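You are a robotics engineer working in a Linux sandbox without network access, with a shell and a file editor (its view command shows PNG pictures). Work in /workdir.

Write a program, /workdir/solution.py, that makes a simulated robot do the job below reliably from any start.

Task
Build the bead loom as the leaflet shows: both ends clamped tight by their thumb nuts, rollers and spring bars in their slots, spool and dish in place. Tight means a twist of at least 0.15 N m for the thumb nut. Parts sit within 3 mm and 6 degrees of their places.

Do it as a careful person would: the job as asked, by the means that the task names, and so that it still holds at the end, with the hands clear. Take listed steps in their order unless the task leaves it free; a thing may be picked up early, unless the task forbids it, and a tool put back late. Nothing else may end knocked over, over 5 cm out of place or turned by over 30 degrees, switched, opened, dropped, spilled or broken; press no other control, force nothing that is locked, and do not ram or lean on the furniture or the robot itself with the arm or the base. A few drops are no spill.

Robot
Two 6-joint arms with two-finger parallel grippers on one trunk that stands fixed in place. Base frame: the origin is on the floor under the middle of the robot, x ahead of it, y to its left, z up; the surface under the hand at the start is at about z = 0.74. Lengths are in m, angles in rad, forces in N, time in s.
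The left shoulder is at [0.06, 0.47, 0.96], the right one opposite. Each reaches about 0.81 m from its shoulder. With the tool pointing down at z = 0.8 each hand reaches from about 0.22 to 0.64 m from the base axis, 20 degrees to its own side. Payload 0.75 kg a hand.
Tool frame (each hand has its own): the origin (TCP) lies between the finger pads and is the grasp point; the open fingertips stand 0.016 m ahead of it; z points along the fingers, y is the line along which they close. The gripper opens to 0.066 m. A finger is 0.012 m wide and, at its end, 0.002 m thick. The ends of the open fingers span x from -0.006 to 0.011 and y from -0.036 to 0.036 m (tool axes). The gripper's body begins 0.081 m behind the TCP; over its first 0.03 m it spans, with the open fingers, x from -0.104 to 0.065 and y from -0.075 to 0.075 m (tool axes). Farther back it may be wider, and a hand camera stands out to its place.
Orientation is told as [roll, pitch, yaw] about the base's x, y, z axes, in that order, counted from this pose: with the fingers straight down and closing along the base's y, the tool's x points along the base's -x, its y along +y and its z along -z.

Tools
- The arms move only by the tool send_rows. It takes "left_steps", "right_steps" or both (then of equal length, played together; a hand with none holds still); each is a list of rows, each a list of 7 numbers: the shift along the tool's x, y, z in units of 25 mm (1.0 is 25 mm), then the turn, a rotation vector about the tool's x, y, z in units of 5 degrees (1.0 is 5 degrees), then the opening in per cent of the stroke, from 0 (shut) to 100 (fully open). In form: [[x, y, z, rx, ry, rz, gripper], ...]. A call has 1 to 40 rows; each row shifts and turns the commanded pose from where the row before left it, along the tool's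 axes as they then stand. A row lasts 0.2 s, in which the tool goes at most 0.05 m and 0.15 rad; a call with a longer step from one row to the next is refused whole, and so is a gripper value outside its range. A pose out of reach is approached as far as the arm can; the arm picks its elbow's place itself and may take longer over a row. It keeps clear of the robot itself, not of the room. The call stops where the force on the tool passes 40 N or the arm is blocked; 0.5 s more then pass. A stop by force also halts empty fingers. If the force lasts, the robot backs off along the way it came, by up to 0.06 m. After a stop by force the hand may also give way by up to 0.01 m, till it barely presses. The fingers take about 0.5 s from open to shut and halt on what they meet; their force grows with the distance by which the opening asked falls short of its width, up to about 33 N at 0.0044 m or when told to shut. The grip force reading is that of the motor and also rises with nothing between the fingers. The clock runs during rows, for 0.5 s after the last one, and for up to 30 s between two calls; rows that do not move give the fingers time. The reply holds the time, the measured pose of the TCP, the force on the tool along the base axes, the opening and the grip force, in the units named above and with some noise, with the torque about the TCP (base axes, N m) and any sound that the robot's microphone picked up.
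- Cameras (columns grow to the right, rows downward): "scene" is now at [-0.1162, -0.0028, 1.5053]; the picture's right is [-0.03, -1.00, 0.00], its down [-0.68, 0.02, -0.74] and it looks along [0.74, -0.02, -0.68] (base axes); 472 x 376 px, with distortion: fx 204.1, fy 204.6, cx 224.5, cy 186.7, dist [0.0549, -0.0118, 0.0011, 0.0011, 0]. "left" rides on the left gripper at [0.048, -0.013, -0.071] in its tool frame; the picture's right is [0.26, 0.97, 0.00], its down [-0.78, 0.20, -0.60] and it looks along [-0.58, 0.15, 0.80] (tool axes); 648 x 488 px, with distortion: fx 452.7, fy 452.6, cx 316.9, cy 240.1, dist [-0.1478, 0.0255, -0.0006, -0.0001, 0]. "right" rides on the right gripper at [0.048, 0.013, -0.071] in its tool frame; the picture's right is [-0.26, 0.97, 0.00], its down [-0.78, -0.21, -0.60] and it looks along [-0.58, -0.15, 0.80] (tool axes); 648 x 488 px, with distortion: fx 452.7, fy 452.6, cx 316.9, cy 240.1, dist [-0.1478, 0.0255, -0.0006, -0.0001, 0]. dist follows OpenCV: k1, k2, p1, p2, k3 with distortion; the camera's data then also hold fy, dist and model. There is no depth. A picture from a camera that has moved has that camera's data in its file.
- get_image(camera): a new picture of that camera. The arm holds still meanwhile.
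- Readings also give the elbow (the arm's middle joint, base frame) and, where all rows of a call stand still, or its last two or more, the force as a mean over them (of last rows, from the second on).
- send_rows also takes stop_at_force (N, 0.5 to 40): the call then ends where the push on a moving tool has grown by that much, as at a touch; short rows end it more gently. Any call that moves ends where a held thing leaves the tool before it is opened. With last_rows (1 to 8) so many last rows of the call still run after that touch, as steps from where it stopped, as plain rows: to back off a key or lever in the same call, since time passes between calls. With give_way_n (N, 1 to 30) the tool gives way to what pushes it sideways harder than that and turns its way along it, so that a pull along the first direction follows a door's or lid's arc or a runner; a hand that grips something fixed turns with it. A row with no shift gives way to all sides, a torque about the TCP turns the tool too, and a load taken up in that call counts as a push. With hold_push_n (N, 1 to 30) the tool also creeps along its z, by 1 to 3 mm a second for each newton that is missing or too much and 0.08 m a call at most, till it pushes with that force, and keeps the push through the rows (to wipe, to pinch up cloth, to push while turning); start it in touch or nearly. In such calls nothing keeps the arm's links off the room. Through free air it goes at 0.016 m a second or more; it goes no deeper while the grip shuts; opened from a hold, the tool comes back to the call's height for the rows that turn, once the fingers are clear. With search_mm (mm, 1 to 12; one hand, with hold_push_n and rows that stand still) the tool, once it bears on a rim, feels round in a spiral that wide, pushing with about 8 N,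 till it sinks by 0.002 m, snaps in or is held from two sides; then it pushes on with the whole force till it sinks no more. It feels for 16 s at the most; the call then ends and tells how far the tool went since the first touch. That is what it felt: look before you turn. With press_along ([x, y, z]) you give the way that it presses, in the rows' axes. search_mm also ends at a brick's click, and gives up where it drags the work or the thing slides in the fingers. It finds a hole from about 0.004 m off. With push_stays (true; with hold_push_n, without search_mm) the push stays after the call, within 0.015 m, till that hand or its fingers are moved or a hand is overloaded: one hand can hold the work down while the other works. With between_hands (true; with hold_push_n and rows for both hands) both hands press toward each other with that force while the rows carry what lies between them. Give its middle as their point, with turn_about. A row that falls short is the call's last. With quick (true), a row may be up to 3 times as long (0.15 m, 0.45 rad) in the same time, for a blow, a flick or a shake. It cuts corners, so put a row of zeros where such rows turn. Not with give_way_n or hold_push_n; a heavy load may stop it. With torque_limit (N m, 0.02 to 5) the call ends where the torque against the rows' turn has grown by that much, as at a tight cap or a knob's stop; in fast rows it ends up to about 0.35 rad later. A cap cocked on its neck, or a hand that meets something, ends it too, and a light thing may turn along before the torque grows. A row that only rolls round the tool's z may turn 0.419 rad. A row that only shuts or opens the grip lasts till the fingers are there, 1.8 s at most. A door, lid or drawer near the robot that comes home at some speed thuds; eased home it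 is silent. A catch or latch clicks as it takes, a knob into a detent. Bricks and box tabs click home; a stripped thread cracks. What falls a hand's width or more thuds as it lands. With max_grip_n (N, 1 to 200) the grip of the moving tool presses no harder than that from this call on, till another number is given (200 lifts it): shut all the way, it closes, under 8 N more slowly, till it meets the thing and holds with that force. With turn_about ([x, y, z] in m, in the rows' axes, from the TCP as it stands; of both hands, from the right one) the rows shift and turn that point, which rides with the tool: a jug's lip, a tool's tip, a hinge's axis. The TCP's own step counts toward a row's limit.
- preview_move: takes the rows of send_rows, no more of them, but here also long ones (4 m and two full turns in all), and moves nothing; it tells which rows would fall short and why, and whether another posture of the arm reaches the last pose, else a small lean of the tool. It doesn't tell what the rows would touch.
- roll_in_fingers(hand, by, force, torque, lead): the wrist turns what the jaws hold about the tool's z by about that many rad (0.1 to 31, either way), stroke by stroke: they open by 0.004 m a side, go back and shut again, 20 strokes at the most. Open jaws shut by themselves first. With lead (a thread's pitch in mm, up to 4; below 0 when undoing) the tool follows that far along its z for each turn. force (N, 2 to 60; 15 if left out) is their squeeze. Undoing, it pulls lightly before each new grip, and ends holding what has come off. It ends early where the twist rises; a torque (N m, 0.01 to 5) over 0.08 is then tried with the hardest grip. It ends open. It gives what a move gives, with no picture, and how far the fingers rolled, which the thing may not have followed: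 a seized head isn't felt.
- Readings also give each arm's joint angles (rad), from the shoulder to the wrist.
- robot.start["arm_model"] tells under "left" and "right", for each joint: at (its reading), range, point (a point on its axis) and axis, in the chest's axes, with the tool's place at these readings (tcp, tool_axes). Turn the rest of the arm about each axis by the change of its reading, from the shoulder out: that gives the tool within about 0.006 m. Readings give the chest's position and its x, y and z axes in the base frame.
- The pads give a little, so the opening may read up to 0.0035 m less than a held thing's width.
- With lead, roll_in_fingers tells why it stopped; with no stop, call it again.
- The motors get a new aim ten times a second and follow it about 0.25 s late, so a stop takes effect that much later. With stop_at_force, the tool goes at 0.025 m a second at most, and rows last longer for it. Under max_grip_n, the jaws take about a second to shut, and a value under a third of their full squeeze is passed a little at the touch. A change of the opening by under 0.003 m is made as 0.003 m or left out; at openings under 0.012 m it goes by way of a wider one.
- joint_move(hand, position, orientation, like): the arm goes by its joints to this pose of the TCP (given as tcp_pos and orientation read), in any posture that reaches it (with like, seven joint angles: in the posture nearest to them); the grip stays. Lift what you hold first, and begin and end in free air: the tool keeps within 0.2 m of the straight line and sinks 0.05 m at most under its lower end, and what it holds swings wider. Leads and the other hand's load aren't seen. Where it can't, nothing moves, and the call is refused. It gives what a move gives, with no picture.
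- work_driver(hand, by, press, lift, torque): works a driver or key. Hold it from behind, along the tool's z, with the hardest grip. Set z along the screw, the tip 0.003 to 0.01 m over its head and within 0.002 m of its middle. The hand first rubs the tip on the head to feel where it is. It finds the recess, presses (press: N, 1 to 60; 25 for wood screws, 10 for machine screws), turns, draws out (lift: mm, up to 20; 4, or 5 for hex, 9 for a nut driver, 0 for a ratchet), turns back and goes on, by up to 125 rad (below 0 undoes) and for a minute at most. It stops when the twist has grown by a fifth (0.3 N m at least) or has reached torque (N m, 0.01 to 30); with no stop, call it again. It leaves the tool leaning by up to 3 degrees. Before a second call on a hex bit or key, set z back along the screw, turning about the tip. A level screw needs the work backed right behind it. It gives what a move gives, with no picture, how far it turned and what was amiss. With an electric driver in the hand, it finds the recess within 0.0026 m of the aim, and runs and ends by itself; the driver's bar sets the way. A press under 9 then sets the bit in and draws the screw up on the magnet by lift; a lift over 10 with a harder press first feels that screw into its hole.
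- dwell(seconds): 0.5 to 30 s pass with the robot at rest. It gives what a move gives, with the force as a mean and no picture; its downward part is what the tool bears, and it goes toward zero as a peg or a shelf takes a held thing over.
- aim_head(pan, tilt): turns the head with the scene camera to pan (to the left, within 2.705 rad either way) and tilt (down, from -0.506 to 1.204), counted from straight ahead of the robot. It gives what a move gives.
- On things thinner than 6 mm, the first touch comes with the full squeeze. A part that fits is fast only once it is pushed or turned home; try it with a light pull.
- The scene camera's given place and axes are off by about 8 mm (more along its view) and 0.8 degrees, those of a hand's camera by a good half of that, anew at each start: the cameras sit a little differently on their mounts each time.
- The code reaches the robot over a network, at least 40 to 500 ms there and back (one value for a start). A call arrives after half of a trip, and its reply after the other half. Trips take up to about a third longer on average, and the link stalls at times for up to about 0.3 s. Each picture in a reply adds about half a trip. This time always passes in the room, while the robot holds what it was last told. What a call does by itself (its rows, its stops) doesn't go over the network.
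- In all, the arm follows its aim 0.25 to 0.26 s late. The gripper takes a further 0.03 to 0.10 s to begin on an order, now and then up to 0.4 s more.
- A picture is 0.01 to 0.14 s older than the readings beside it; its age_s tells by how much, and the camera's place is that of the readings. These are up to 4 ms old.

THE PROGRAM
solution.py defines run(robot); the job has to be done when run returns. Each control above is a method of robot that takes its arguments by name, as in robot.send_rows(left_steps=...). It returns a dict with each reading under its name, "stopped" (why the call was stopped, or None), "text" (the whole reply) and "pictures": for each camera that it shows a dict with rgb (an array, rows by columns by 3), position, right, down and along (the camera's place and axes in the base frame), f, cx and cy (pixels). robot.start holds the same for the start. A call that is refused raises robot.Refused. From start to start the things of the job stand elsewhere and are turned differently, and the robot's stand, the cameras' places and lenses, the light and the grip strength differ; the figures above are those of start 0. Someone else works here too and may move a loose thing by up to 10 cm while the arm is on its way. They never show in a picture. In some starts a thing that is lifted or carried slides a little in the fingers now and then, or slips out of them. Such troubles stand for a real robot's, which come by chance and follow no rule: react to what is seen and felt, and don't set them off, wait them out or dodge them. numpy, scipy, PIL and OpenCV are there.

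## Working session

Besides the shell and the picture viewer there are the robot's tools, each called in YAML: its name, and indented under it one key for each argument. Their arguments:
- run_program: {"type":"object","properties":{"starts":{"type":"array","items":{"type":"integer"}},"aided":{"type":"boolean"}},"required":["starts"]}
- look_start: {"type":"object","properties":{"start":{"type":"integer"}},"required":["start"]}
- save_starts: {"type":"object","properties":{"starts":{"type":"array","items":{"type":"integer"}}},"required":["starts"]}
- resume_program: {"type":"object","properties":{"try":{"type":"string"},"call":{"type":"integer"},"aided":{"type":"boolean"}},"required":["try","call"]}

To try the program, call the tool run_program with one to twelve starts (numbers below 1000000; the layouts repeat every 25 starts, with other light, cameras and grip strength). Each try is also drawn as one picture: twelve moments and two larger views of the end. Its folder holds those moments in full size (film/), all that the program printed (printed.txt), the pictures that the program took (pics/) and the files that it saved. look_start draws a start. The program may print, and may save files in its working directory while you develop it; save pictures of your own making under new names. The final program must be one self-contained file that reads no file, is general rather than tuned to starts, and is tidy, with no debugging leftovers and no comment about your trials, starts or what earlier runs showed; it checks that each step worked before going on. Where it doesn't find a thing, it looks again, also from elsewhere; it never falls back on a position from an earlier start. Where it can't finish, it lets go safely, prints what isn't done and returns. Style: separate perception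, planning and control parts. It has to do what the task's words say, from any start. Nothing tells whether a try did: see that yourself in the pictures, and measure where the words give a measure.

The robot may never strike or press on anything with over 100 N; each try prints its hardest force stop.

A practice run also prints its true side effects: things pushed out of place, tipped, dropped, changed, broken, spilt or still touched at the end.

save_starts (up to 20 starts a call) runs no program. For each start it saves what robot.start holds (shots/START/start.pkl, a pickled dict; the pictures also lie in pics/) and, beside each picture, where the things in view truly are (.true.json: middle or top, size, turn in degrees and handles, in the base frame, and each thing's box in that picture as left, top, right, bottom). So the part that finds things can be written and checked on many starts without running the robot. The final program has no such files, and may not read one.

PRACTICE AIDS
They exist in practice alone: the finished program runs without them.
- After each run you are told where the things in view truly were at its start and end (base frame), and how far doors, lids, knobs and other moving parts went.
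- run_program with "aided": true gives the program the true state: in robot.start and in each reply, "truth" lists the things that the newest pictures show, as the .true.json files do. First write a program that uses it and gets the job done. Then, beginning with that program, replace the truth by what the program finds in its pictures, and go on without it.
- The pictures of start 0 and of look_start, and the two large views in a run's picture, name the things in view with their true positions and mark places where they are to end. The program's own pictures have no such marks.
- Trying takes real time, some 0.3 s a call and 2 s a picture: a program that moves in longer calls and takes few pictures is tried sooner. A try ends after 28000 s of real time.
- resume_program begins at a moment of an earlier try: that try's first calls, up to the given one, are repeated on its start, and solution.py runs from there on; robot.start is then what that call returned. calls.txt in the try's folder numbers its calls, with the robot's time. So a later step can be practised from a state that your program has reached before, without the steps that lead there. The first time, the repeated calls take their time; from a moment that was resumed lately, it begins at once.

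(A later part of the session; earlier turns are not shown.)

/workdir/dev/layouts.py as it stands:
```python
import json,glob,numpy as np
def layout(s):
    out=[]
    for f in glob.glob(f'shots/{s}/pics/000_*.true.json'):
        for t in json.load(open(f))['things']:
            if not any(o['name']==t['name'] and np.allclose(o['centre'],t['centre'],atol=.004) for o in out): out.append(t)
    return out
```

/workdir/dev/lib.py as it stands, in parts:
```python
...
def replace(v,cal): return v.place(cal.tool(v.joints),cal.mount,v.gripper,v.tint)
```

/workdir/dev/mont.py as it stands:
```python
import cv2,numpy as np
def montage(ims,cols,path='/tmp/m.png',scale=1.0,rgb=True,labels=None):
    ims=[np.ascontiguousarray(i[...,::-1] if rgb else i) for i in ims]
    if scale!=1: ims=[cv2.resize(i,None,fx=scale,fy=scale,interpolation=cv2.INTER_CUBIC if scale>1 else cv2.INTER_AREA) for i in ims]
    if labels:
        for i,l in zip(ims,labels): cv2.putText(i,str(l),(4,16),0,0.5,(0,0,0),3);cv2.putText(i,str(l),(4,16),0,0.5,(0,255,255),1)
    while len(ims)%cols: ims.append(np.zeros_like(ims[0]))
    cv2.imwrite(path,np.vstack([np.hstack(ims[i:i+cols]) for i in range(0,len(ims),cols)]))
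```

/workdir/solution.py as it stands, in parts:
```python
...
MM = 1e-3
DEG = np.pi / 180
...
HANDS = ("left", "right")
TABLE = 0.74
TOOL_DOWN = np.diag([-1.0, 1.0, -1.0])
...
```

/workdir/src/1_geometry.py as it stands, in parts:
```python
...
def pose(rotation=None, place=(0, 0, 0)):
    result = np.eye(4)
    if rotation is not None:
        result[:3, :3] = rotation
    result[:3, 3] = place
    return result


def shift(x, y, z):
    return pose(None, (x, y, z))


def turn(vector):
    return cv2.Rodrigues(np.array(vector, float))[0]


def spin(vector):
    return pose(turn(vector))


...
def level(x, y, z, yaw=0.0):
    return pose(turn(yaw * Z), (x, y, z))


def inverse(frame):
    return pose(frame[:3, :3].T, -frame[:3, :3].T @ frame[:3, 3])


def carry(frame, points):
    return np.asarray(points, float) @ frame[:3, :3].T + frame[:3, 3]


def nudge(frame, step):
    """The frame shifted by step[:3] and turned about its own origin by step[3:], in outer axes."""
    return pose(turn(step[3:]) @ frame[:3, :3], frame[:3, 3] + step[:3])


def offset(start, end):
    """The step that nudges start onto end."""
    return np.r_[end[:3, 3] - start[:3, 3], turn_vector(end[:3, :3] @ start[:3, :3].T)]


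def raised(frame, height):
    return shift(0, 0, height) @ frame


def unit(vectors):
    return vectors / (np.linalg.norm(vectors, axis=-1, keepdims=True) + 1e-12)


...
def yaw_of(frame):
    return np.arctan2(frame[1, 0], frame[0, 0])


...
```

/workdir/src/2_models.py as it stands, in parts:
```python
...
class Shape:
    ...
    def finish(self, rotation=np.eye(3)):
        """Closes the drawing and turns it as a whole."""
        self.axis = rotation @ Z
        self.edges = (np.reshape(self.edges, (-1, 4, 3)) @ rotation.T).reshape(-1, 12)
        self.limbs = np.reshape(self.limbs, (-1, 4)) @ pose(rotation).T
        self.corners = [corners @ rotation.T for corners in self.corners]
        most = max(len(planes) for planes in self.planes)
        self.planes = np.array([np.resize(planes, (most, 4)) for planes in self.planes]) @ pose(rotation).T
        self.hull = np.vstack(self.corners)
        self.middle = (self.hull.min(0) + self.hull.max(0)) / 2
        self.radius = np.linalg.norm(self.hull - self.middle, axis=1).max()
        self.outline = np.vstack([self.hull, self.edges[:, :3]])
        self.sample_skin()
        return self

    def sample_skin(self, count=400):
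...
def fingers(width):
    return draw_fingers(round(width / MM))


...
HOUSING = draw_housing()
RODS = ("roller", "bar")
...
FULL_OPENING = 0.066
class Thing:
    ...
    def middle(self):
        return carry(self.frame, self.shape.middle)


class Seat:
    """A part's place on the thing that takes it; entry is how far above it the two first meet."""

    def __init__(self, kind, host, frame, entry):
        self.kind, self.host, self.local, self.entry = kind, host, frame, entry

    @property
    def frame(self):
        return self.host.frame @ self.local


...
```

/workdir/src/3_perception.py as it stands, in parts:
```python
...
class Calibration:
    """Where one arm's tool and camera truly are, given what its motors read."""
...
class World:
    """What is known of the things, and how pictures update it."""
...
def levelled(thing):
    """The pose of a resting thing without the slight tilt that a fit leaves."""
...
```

View /tmp/m.png

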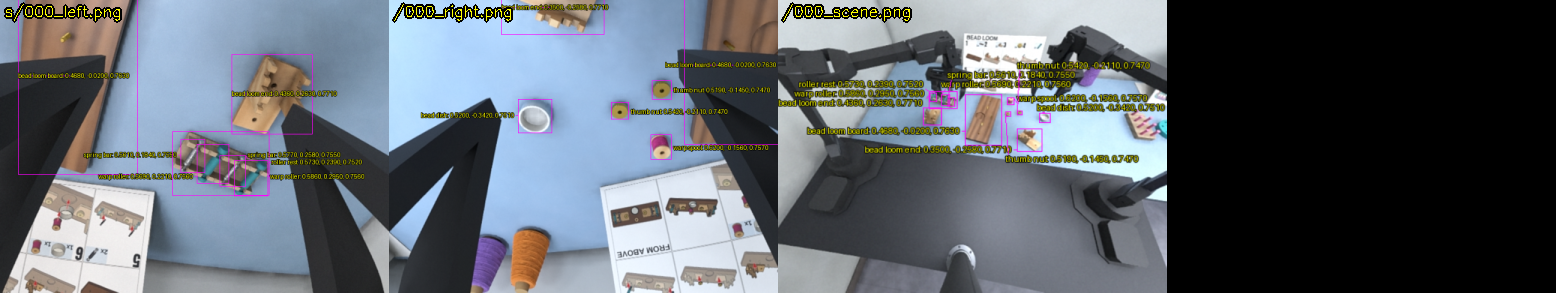

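```bash
cd /workdir; cat > src/4_planning.py <<'EOF'


# ---------------------------------------------------------------------------------------------
# Planning: grips, free paths, viewpoints and the next move
# ---------------------------------------------------------------------------------------------

LOWEST = np.array([-2.4, -1.0, 0.38, -2.4, 0.25, -2.85])
HIGHEST = np.array([2.4, 1.405, 2.7, 2.4, 2.12, 2.85])
EASE = np.array([0.3, 0.12, 0.35, 1.2, 0.25, 0.4])
UPRIGHT_REACH = 0.56
PLATFORM = (0.18, 0.85)


def strain(joints):
    """0 for an easy posture, more toward the joints' limits, endless beyond them."""
    room = np.minimum(joints - LOWEST, HIGHEST - joints)
    cost = (np.maximum(0, 1 - room / EASE) ** 2).sum(-1) + 0.1 * joints[..., 3] ** 2 + 0.01 * joints[..., 5] ** 2
    return np.where(room.min(-1) < 0, np.inf, cost)


class Grip:
    """The tool's pose on a part: the pads meet the point, depth behind their tips, leaning about
    the line along which they close."""

    def __init__(self, point, depth, lean=0, yaw=0, sideways=3.4, cost=0.0):
        self.local = (shift(*np.multiply(point, MM)) @ spin(yaw * DEG * Z) @ spin(-lean * DEG * Y)
                      @ pose(TOOL_DOWN) @ shift(-sideways * MM, 0, (depth - 16) * MM))
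        self.cost = cost + (lean / 45) ** 2 + 0.3 * (lean < 0)


LEANS = (-45, -30, -15, 0, 10, 20, 28, 35, 40, 45, 50, 55)
ROD_GRIPS = [Grip((along, 0, 0), 5, lean, cost=abs(along) / 20)
             for along, lean in ((0, 0), (3, 8), (-3, -8), (6, 15), (-6, -15), (9, 22), (11, 28))]
GRIPS = {"end": [Grip((12, 0, 30), 5, lean, yaw) for lean in (-15, 0, 12, 24, 35) for yaw in (0, 180)],
         "nut": [Grip((0, 0, 10.5), 3, lean, sideways=3.4 if lean else 2) for lean in LEANS],
         "spool": [Grip((0, 0, 21), 4, lean) for lean in LEANS],
         "dish": [Grip((0, 0, 15), 3.5, lean) for lean in LEANS],
         "roller": ROD_GRIPS, "bar": ROD_GRIPS}
WIDTHS = {"end": 0.0577, "nut": 0.0257, "spool": 0.027, "dish": 0.0498, "roller": 0.016, "bar": 0.0108}

# The poses in which each kind looks the same.
TURNS = [spin(angle * DEG * Z) for angle in range(0, 360, 10)]
ROLLS = [spin(angle * DEG * X) @ spin(yaw * Z) for angle in range(-36, 37, 9) for yaw in (0, np.pi)]
ALIKE = {"end": np.eye(4)[None], "nut": np.array(TURNS), "dish": np.array(TURNS), "spool": np.array(TURNS),
         "roller": np.array(ROLLS), "bar": np.array(ROLLS)}


def opening_for(kind):
    """How far the fingers are open on their way to and from a part."""
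    return min(FULL_OPENING, WIDTHS[kind] + (9 if kind in RODS else 12) * MM)


def hand_bodies(tool, width):
    return [(fingers(width), tool), (HOUSING, tool)]


def separation(first, first_frame, second, second_frame, enough):
    """A lower bound on the distance between two shapes, exact only where it is under enough."""
    between = inverse(first_frame) @ second_frame
    apart = np.linalg.norm(carry(between, second.middle) - first.middle) - first.radius - second.radius
    if apart > enough:
        return apart
    return min(first.gap(carry(between, second.probes)).min(), second.gap(carry(inverse(between), first.probes)).min())


def clearance(world, bodies, ignored=(), enough=0.025, table=True):
    """How far the bodies, as (shape, pose) pairs, stay from everything else."""
    gaps = [enough]
    for shape, frame in bodies:
        points = carry(frame, shape.hull)
        gaps += [world.clutter.gap(points).min(), (points[:, ::2] - PLATFORM).max(1).min()]
        gaps += [points[:, 2].min() - TABLE] * table
        gaps += [separation(thing.shape, thing.frame, shape, frame, enough)
                 for thing in world.things if thing not in ignored]
    return min(gaps)


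def crowding(gap):
    return 1.5 * max(0, 1 - gap / (10 * MM)) ** 2 if gap > MM else np.inf


def cheapest(costs, surcharge, most=40):
    """The least total and its index, where the surcharge is only worked out for promising entries."""
    best = np.inf, None
    for index in np.argsort(costs)[:most]:
        if costs[index] >= best[0]:
            break
        best = min(best, (costs[index] + surcharge(index), index), key=lambda entry: entry[0])
    return best


def plan_stance(world, arm, thing, frame, local, rise=0.035):
    """The cost of holding a thing at a frame with the tool at local, and the best look-alike frame."""
    frames = frame @ ALIKE[thing.kind]
    tools = frames @ local
    above = arm.calibration.joints(raised(tools, rise))
    costs = strain(arm.calibration.joints(tools)) + 3 * tools[:, 2, 1] ** 2 + np.where(above[:, 2] < 0.2, np.inf, 0)

    def surcharge(index):
        bodies = hand_bodies(tools[index], opening_for(thing.kind))
        if separation(thing.shape, frames[index], *bodies[1], MM) < MM:
            return np.inf
        return crowding(clearance(world, bodies, [thing]))

    cost, index = cheapest(costs, surcharge)
    return cost, None if index is None else frames[index]


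class Move:
    """One arm takes a thing with a grip and puts it on a seat."""

    def __init__(self, cost=np.inf, arm=None, thing=None, grip=None, seat=None):
        self.cost, self.arm, self.thing, self.grip, self.seat = cost, arm, thing, grip, seat


def best_of(moves):
    return min(moves, key=lambda move: move.cost, default=Move())


def grips_at(world, arm, thing, frame, upright=False):
    """The cost of each grip with which the arm can hold a thing at a frame."""
    grips = [grip for grip in GRIPS[thing.kind] if not upright or grip.local[2, 2] < -0.999]
    costs = {grip: plan_stance(world, arm, thing, frame, grip.local)[0] for grip in grips}
    return {grip: cost for grip, cost in costs.items() if cost < np.inf}


def link(arm, thing, seat, takes, puts):
    return best_of(Move(takes[grip] + puts[grip] + grip.cost, arm, thing, grip, seat) for grip in takes if grip in puts)


def table_spots(world, thing, first, second, count=10):
    """Free places on the table within the reach of two arms, the likeliest first."""
    places = np.mgrid[0.22:0.68:0.015, -0.42:0.42:0.015].reshape(2, -1).T
    spans = [np.linalg.norm(places - arm.calibration.kinematics.shoulder[:2], axis=1) for arm in (first, second)]
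    costs = 12 * np.maximum(0, spans[0] - 0.55) + 40 * np.maximum(0, spans[1] - 0.55)
    costs += np.linalg.norm(places - world.board.frame[:2, 3], axis=1)
    points = np.c_[places, np.full(len(places), TABLE + 5 * MM)]
    rooms = [other.shape.gap(carry(inverse(other.frame), points)) for other in world.things if other is not thing]
    room = np.min(rooms + [world.clutter.gap(points), places[:, 0] - PLATFORM[0]], 0) - WIDTHS[thing.kind] / 2
    costs += np.where(room < 0.012, np.inf, 25 * np.maximum(0, 0.045 - room))
    for _ in range(count):
        place = places[costs.argmin()]
        if costs.min() == np.inf:
            break
        costs[np.linalg.norm(places - place, axis=1) < 0.02] = np.inf
        for yaw in {"end": range(0, 360, 30), "roller": range(0, 180, 45), "bar": range(0, 180, 45)}.get(thing.kind, [0]):
            frame = level(*place, TABLE, yaw * DEG) @ RESTS.get(thing.kind, [np.eye(4)])[0]
            if clearance(world, [(thing.shape, frame)], [thing], table=False) > 0.012:
                yield Seat(thing.kind, None, frame, 0.0)


def plan_move(world, arms, things, seats):
    """The best way to get one of the things toward one of the seats: straight there, or else to
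    a spot on the table where it can be taken anew."""
    takes = {(arm, thing): grips_at(world, arm, thing, levelled(thing)) for arm in arms for thing in things}
    puts = {(arm, seat): grips_at(world, arm, things[0], seat.frame, seat.kind == "nut")
            for arm in arms for seat in seats}
    best = best_of(link(arm, thing, seat, takes[arm, thing], puts[arm, seat])
                   for arm in arms for thing in things for seat in seats)
    detour = 2.5
    for (first, thing), second in itertools.product(takes, arms):
        if best.cost < detour or not takes[first, thing] or not any(puts[second, seat] for seat in seats):
            continue
        for spot in table_spots(world, thing, first, second):
            move = link(first, thing, spot, takes[first, thing], grips_at(world, first, thing, spot.frame))
            if move.cost + detour < best.cost:
                again = grips_at(world, second, thing, spot.frame)
                move.cost += detour + best_of(link(second, thing, seat, again, puts[second, seat]) for seat in seats).cost
                move.cost += 2 - 80 * clearance(world, [(thing.shape, spot.frame)], [thing], table=False)
                best = best_of([best, move])
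    return best


def between(start, end, share):
    return nudge(start, share * offset(start, end))


def plan_slide(world, arm, other, end):
    """Where to slide the board, held by a mounted end, so that this arm reaches all its seats from
    above and the other reaches its middle. Gives the end's new pose and the grip, or None."""
    board, riders = world.board, [world.board] + world.riders(world.board)
    steps = np.mgrid[-0.18:0.181:0.015, -0.18:0.241:0.015, -60:61:7.5].reshape(3, -1).T * [1, 1, DEG]
    middles, yaws = board.frame[:2, 3] + steps[:, :2], yaw_of(board.frame) + steps[:, 2]
    seats = middles[:, None] + np.array([-0.125, 0.125])[:, None] * np.c_[np.cos(yaws), np.sin(yaws)][:, None]
    near, far = (each.calibration.kinematics.shoulder[:2] for each in (arm, other))
    costs = 40 * np.maximum(0, np.linalg.norm(seats - near, axis=2) - UPRIGHT_REACH).sum(1)
    costs += 8 * np.maximum(0, np.linalg.norm(middles - far, axis=1) - 0.66)
    travel = np.linalg.norm(steps * [1, 1, 0.1], axis=1)
    present = costs[travel.argmin()]
    costs += 2 * travel
    loom = [(rider.shape, inverse(board.frame) @ rider.frame) for rider in riders]
    handle = inverse(board.frame) @ end.frame
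    least = min(0.02, clearance(world, [(shape, board.frame @ local) for shape, local in loom], riders, table=False))
    takes = grips_at(world, arm, end, end.frame)

    def stations(index):
        goal = level(*middles[index], board.frame[2, 3], yaws[index])
        return [between(board.frame, goal, share) for share in (1, 0.75, 0.5, 0.25)]

    def grip_costs(index):
        frames = np.array(stations(index)) @ handle
        return {grip: cost + grip.cost + strain(arm.calibration.joints(frames @ grip.local)).max()
                for grip, cost in takes.items()}

    def surcharge(index):
        gaps = []
        for frame in stations(index):
            gaps.append(clearance(world, [(shape, frame @ local) for shape, local in loom], riders, 0.04, False))
            if gaps[-1] < least - MM:
                return np.inf
        return 15 * (0.04 - gaps[0]) + 0.2 * min(grip_costs(index).values(), default=np.inf)

    cost, index = cheapest(costs, surcharge, 2500)
    if cost > present - 0.3:
        return None
    grips = grip_costs(index)
    return stations(index)[0] @ handle, min(grips, key=grips.get)


def plan_path(world, arm, goal):
    """Postures from the arm's own to the goal, over an arch that is just high enough."""
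    def gap(joints):
        tool = arm.calibration.tool(joints)
        bodies = hand_bodies(tool, arm.width) + ([(arm.held.shape, tool @ arm.hold)] if arm.held else [])
        return clearance(world, bodies, [arm.held])

    start, best = arm.joints, (-np.inf, None)
    count = int(np.abs(goal - start) @ [30, 30, 20, 10, 10, 5]) + 3
    line = np.linspace(start, goal, count)
    ends = gap(start), gap(goal)
    for lift in (0, 0.04, 0.08, 0.13, 0.2, 0.3, 0.45):
        ceiling = max(start[1], goal[1]) - lift
        arch = line.copy()
        arch[:, 1] = np.minimum(line[:, 1], ceiling) if lift < 0.1 else line[:, 1] - lift
        arch[:, 4] = np.clip(line[:, 4] + (line[:, 1] - arch[:, 1]) * np.cos(line[:, 3]), LOWEST[4], HIGHEST[4])
        needs = np.minimum(0.022, np.minimum(*(end + 0.01 * np.arange(count)[::way] for end, way in zip(ends, (1, -1)))))
        spare = min(gap(joints) - need for joints, need in zip(arch, needs))
        if spare > best[0] + MM:
            best = spare, [arch, line[-1:]] if lift else [line]
        if spare > -MM:
            break
    return best[1]


# A line of sight, in the camera's axes, that passes clear of the fingers.
SIGHT = unit(np.array([0.03, -0.22, 1.0]))


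def aimed(arm, rotation, point, span):
    """The tool's pose with this orientation from which its camera has a point in clear sight."""
    return pose(rotation, point - rotation @ carry(arm.calibration.mount, span * SIGHT))


def plan_view(world, arm, point, span, rotation=None, used=()):
    """A posture from which to look at a point: near a given orientation of the tool, or else
    unlike the postures used before. None if there is none."""
    rotations = [turn(yaw * DEG * Z) @ turn(-lean * DEG * Y) @ turn(roll * DEG * X) @ TOOL_DOWN
                 for yaw in range(0, 360, 20) for lean in (-30, -15, 0, 15, 30) for roll in (-20, 0, 20)]
    if rotation is not None:
        rotations += [rotation @ turn(lean * DEG * Y) for lean in range(-12, 13, 3)]
    tools = np.array([aimed(arm, each, point, span) for each in rotations])
    joints = arm.calibration.joints(tools)
    costs = strain(joints)
    if rotation is None:
        steepness = -(tools[:, :3, :3] @ arm.calibration.mount[:3, :3] @ SIGHT)[:, 2]
        costs += 4 * (1 - steepness) ** 2 + 0.1 * np.linalg.norm(joints - arm.joints, axis=1)
        costs += sum(2 * np.exp(-np.linalg.norm((joints - each) * [2, 2, 2, 2, 2, 0.7], axis=1) ** 2) for each in used)
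    else:
        costs = 0.1 * costs + np.linalg.norm(tools[:, :3, :3] - rotation, axis=(1, 2))
    _, index = cheapest(costs, lambda index: 2 * crowding(clearance(world, hand_bodies(tools[index], FULL_OPENING)) / 2.5))
    return None if index is None else joints[index]
EOF
python - <<'EOF'
import re
p='/workdir/src/2_models.py';s=open(p).read()
s=s.replace("""        self.outline = np.vstack([self.hull, self.edges[:, :3]])
        self.sample_skin()
""","""        self.sample_skin()
        self.probes = np.vstack([self.hull, self.edges[::2, :3], self.skin[:120]])
""")
s=s.replace('''    """A part's place on the thing that takes it; entry is how far above it the two first meet."""''','''    """A part's place on its host, or with no host on the table; entry is how far above it they meet."""''')
s=s.replace("        return self.host.frame @ self.local\n","        return self.host.frame @ self.local if self.host else self.local\n")
open(p,'w').write(s)
EOF
grep -n outline src/*.py
python - <<'EOF'
import sys; sys.path.insert(0,'/workdir/dev')
import os; os.chdir('/workdir')
from layouts import *
for s in range(25):
    L=layout(s)
    print(s,[(t['name'],t['centre'][:2],t['yaw']) for t in L if t['name'] in('roller rest',) or 'leaflet' in t['name']],[t['name'][0] for t in L if t['name'] in('warp roller','spring bar')])
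EOF
```

```text
src/2_models.py:44:    def cylinder(self, paint, radius, low, high, centre=(0, 0), outline=1.0):
src/2_models.py:45:        """An upright cylinder; outline is the density of the samples on its sides."""
src/2_models.py:48:        for share in self.steps(outline * (high - low)) if outline else ():
src/2_models.py:150:        shape.cylinder(paint, 2.75, 20, top - 0.5, centre, outline=2)
src/2_models.py:180:    shape.cylinder("brass", 8, 0, 5.6, outline=0)
src/3_perception.py:243:    """The camera's place on the gripper, from the outline of the open fingers; None if unclear."""
0 [] ['w', 's', 'w', 's']
1 [('roller rest', [0.573, 0.239], -103.0)] ['w', 's', 'w', 's']
2 [('roller rest', [0.6, 0.297], -93.0), ('bead loom leaflet', [0.776, 0.082], -92.0)] ['w', 's', 'w', 's']
3 [] ['w', 's', 'w', 's']
4 [('roller rest', [0.642, 0.35], -78.0)] ['w', 's', 'w', 's']
5 [('roller rest', [0.544, 0.303], -113.0)] ['w', 's', 'w', 's']
6 [] ['w', 's', 'w', 's']
7 [('roller rest', [0.61, 0.285], -90.0)] ['w', 's', 'w', 's']
8 [('roller rest', [0.593, 0.27], -90.0)] ['w', 's', 'w', 's']
9 [] ['w', 's', 'w', 's']
10 [] ['w', 's', 'w', 's']
11 [] ['w', 'w', 's']
12 [('roller rest', [0.562, 0.306], -115.0)] ['w', 's', 'w', 's']
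13 [('roller rest', [0.613, 0.251], -92.0)] ['w', 's', 'w', 's']
14 [('roller rest', [0.558, 0.229], -69.0)] ['w', 's', 'w', 's']
15 [] ['w', 's', 'w', 's']
16 [('roller rest', [0.547, 0.302], -86.0)] ['w', 's', 'w', 's']
17 [] ['w', 's', 'w', 's']
18 [] ['w', 's', 'w', 's']
19 [('roller rest', [0.57, 0.247], -91.0)] ['w', 's', 'w', 's']
20 [('roller rest', [0.584, 0.332], -90.0)] ['w', 's', 'w', 's']
21 [('roller rest', [0.617, 0.263], -90.0)] ['w', 's', 'w', 's']
22 [] ['w', 's', 'w', 's']
23 [('roller rest', [0.626, 0.368], -98.0)] ['w', 's', 'w', 's']
24 [] ['w', 's', 'w', 's']
```

```bash
cd /workdir; cat > dev/dry.py <<'EOF'
from lib import *
from layouts import layout
NM={'bead loom board':'board','bead loom end':'end','thumb nut':'nut','warp spool':'spool','bead dish':'dish'}
class FA:
    def __init__(s,h):
        s.hand=h;s.calibration=Calibration(h,np.eye(4));s.held=None;s.width=.066
        s.joints=s.calibration.joints(pose(TOOL_DOWN,[.3,.4 if h=='left' else -.4,.98]))
def world(s):
    L=layout(s);W=World()
    for t in L:
        if t['name'] in NM: W.add(NM[t['name']],level(*t['centre'][:2],TABLE,t['yaw']*DEG))
    R=[t for t in L if t['name']=='warp roller'];B=[t for t in L if t['name']=='spring bar'];yaw=R[0]['yaw']*DEG
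    d=np.array([np.cos(yaw),np.sin(yaw)]);c=np.mean([t['centre'][:2] for t in R],0)
    sg=np.sign((np.mean([t['centre'][:2] for t in B],0)-c)@d) or 1;c=c+sg*.019*d
    rack=W.add('rack',level(*c,TABLE,yaw))
    for x,k in zip(RACK_SLOTS,['roller','bar']*2): W.add(k,rack.frame@level(sg*x*MM,0,.016 if k=='roller' else .015,np.pi/2))
    W.clutter.distances=np.where(np.abs(W.clutter.points[...,1]-.08)<.2,.7,.9)-W.clutter.points[...,0]
    return W
if __name__=='__main__':
  for s in map(int,sys.argv[1:]) if sys.argv[1:] else range(25):
    W=world(s);arms=[FA(h) for h in HANDS];out=[];t0=time.time()
    for kind in('end','nut','roller','bar','dish','spool'):
        for n in range(6):
            things=[t for t in W.all(kind) if not t.seat];taken=[t.seat for t in W.things if t.seat]
            seats=[x for x in W.seats if x.kind==kind and x not in taken and (x.host.kind=='board' or x.host.seat)]
            if not things: break
            m=plan_move(W,arms,things,seats)
            if m.cost==np.inf: out.append('!!!%s'%kind);break
            c,f=plan_stance(W,m.arm,m.thing,m.seat.frame,m.grip.local);m.thing.frame=f
            lean=np.degrees(np.arcsin(m.grip.local[0,2]))
            out.append('%s%s%s%.1f/%d'%(m.arm.hand[0].upper(),kind[:2],'' if m.seat.host else '>(%.2f %.2f)'%tuple(f[:2,3]),m.cost,round(lean)))
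            if m.seat.host: m.thing.seat=m.seat
            if kind=='end' and m.seat.host:
                r=plan_slide(W,arms[0],arms[1],min([e for e in W.all('end') if e.seat],key=lambda e:np.linalg.norm(e.frame[:2,3]-[.06,.47])))
                if r:
                    e=min([e for e in W.all('end') if e.seat],key=lambda e:np.linalg.norm(e.frame[:2,3]-[.06,.47]));b=W.board.frame;W.move(W.board,r[0]@inverse(e.frame)@b);o=offset(b,W.board.frame)
                    out.append('[%.2f %.2f d%.2f %d]'%(*W.board.frame[:2,3],np.linalg.norm(o[:2]),o[5]/DEG))
    print(s,'%.0fs'%(time.time()-t0),' '.join(out),flush=True)
EOF
timeout 550 python dev/dry.py 0 1 2 3 4 5
```

```text
0 10s Len0.0/0 [0.40 0.06 d0.06 14] Ren>(0.27 0.15)2.9/-24 Len0.0/0 Rnu1.0/0 Rnu>(0.22 0.09)4.5/28 Lnu0.4/0 Lro0.9/8 Lro0.9/8 Lba0.4/0 Lba0.9/0 Rdi0.5/20 Rsp0.4/28
1 21s Len0.0/0 [0.33 0.13 d0.20 -59] Ren0.4/0 Rnu>(0.28 -0.02)2.8/0 Lnu0.1/0 Rnu>(0.28 -0.02)2.8/0 Lnu0.1/0 Lro0.9/0 Lro1.0/8 Lba0.4/0 Lba0.5/0 Rdi1.0/28 Rsp0.2/20
2 11s Len0.2/0 [0.39 0.05 d0.06 59] Ren>(0.28 0.13)3.1/24 Len0.0/0 Rnu0.1/0 Rnu>(0.27 0.08)3.2/10 Lnu0.1/0 Lro0.9/8 Lro0.9/8 Lba0.4/0 Lba0.7/8 Rdi0.3/10 Rsp0.4/28
3 10s Ren0.0/0 [0.41 0.06 d0.07 7] Len0.0/0 Rnu0.3/0 Rnu>(0.25 0.08)3.3/0 Lnu0.3/0 Lro0.9/8 Lro0.9/8 Lba0.7/8 Lba0.7/8 Rdi2.4/45 Rsp0.9/40
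4 12s Len0.0/0 [0.42 0.08 d0.07 -45] Ren0.1/0 Rnu1.5/0 Lnu>(0.28 0.12)3.8/28 Lnu0.1/0 Lro0.9/8 Lro1.1/8 Lba0.7/8 Lba1.2/15 Rdi0.8/28 Rsp0.5/28
5 20s Len0.0/0 [0.39 0.04 d0.12 52] Ren>(0.27 0.13)3.0/24 Len0.0/0 Rnu0.1/0 Rnu>(0.27 0.09)3.0/10 Lnu0.1/0 Lro0.9/8 Lro0.9/8 Lba0.4/0 Lba0.4/0 Rdi0.4/10 Rsp0.1/10
```

```bash
cd /workdir; timeout 560 python dev/dry.py $(seq 6 24)
```

```text
6 23s Len0.1/0 [0.41 0.09 d0.05 52] Ren>(0.25 -0.06)3.6/0 Len0.2/0 Rnu>(0.25 -0.06)3.1/0 Lnu0.3/0 Rnu>(0.25 -0.06)3.1/0 Lnu0.3/0 Lro0.9/8 Lro0.9/8 Lba0.7/8 Lba0.7/8 Rdi0.6/20 Rsp0.6/28
7 8s Len0.1/0 [0.40 0.07 d0.04 52] Len1.5/35 Rnu0.3/0 Rnu>(0.23 -0.06)3.3/0 Lnu0.4/0 Lro0.9/8 Lro0.9/8 Lba0.5/0 Lba0.8/8 Rdi0.5/20 Rsp0.4/28
8 10s Len0.0/0 [0.37 0.11 d0.03 0] Ren0.2/0 Rnu1.4/0 Rnu>(0.22 0.06)3.7/20 Lnu0.4/0 Lro0.9/8 Lro1.0/8 Lba0.4/0 Lba0.7/8 Rdi2.0/40 Lsp0.7/35
9 37s Len0.0/0 [0.40 0.08 d0.03 52] Ren>(0.27 0.20)3.9/-35 Len0.0/0 Rnu>(0.23 -0.04)3.3/0 Lnu0.4/0 Rnu>(0.23 -0.04)3.3/0 Lnu0.4/0 Lro0.9/8 Lro0.9/8 Lba0.4/0 Lba0.7/8 Rdi0.8/28 Rsp0.2/20
10 40s Len0.0/0 [0.43 0.08 d0.04 29] Ren>(0.25 -0.06)3.5/0 Len0.1/0 Rnu>(0.27 0.09)3.0/10 Lnu0.1/0 Rnu>(0.27 0.09)3.1/10 Lnu0.1/0 Lro0.9/8 Lro0.9/8 Lba0.4/0 Lba0.4/0 Rdi0.8/28 Rsp0.4/28
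11 32s Ren0.1/0 Len>(0.27 0.06)3.5/0 Ren0.7/35 Rnu0.1/0 !!!nut Lro1.0/8 !!!roller Lba1.0/15 Lba2.8/22 Rdi0.5/20 Rsp0.3/20
12 11s Len0.0/0 [0.38 0.06 d0.14 52] Ren>(0.27 0.16)3.0/-24 Len0.0/0 Rnu0.1/0 Rnu>(0.28 0.12)4.1/35 Lnu0.1/0 Lro0.9/8 Lro0.9/8 Lba0.4/0 Lba0.4/0 Rdi0.4/10 Rsp0.2/20
13 24s Len0.0/0 [0.32 0.12 d0.05 -22] Ren0.0/0 Rnu>(0.27 -0.03)2.8/0 Lnu0.1/0 Rnu>(0.27 -0.03)2.8/0 Lnu0.1/0 Lro0.9/8 Lro1.2/8 Lba0.7/8 Lba1.1/15 Rdi0.8/28 Rsp0.4/28
14 14s Ren0.0/0 [0.37 0.03 d0.08 22] Len0.0/0 Rnu0.1/0 Rnu>(0.27 0.08)3.0/10 Lnu0.1/0 Lro0.9/8 Lro0.9/8 Lba0.4/0 Lba0.8/0 Rdi0.3/10 Rsp0.4/28
15 11s Ren0.0/0 [0.35 0.09 d0.02 -7] Len0.0/0 Rnu0.1/0 Rnu>(0.22 0.04)3.3/0 Lnu0.4/0 Lro0.9/8 Lro1.3/8 Lba0.7/8 Lba1.1/15 Rdi1.1/35 Rsp0.2/20
16 11s Len0.0/0 [0.38 0.05 d0.04 14] Ren>(0.27 0.15)4.2/-15 Len0.0/0 Rnu0.1/0 Rnu>(0.27 0.11)3.2/10 Lnu0.1/0 Lro0.9/8 Lro0.9/8 Lba0.4/0 Lba0.4/0 Rdi0.5/20 Rsp0.7/35
17 26s Len0.0/0 [0.35 0.15 d0.15 -60] Ren0.6/-24 Rnu>(0.29 -0.02)2.8/0 Lnu0.1/0 Rnu>(0.29 -0.02)3.0/10 Lnu0.1/0 Lro0.9/8 Lro1.0/8 Lba0.4/0 Lba0.9/0 Rdi0.8/28 Rsp0.9/40
18 29s Len0.1/0 [0.40 0.10 d0.03 15] Len>(0.39 0.24)3.3/-35 Len0.0/0 Rnu>(0.22 -0.03)3.3/10 Lnu0.4/0 Rnu>(0.22 -0.06)4.3/35 Lnu0.4/0 Lro0.9/8 Lro0.9/8 Lba0.4/0 Lba0.4/0 Rdi1.1/35 Rsp0.9/35
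19 27s Len0.0/0 [0.33 0.12 d0.11 -52] Ren0.1/0 Rnu>(0.25 0.00)3.2/10 Lnu0.3/0 Rnu>(0.25 -0.03)3.6/20 Lnu0.3/0 Lro0.9/0 Lro1.0/8 Lba0.4/0 Lba0.6/0 Rdi1.2/35 Rsp0.7/35
20 21s Len0.0/0 [0.41 0.06 d0.06 14] Ren>(0.27 0.15)2.9/-24 Len0.0/0 Rnu0.2/0 Rnu>(0.27 0.08)3.1/0 Lnu0.1/0 Lro0.9/8 Lro0.9/8 Lba0.4/0 Lba0.4/0 Rdi1.3/35 Rsp0.3/20
21 10s Len0.0/0 [0.40 0.06 d0.06 44] Ren>(0.27 0.09)3.5/12 Len0.0/0 Rnu0.1/0 Rnu>(0.27 0.11)3.2/10 Lnu0.1/0 Lro0.9/8 Lro1.0/8 Lba0.7/8 Lba1.1/15 Rdi0.5/20 Rsp0.6/28
22 10s Len0.0/0 [0.40 0.07 d0.05 22] Ren>(0.27 0.11)4.2/12 Len0.0/0 Rnu0.4/0 Rnu>(0.23 -0.06)3.3/10 Lnu0.4/0 Lro0.9/8 Lro0.9/8 Lba0.5/0 Lba0.8/8 Rdi0.5/20 Rsp0.4/28
23 28s Len0.0/0 [0.39 0.07 d0.00 29] Ren>(0.27 0.18)3.3/-35 Len0.0/0 Rnu>(0.42 -0.06)3.9/28 Rnu0.3/0 Rnu>(0.23 -0.06)4.3/28 Lnu0.4/0 Lro0.9/8 Lro0.9/8 Lba0.5/0 Lba0.6/0 Rdi0.7/20 Rsp0.2/20
24 14s Ren0.1/0 [0.39 0.05 d0.08 14] Len0.0/0 Rnu0.1/0 Rnu>(0.28 0.11)3.3/10 Lnu0.1/0 Lro0.9/8 Lro0.9/8 Lba0.7/8 Lba0.7/8 Rdi2.6/45 Rsp0.4/28
```

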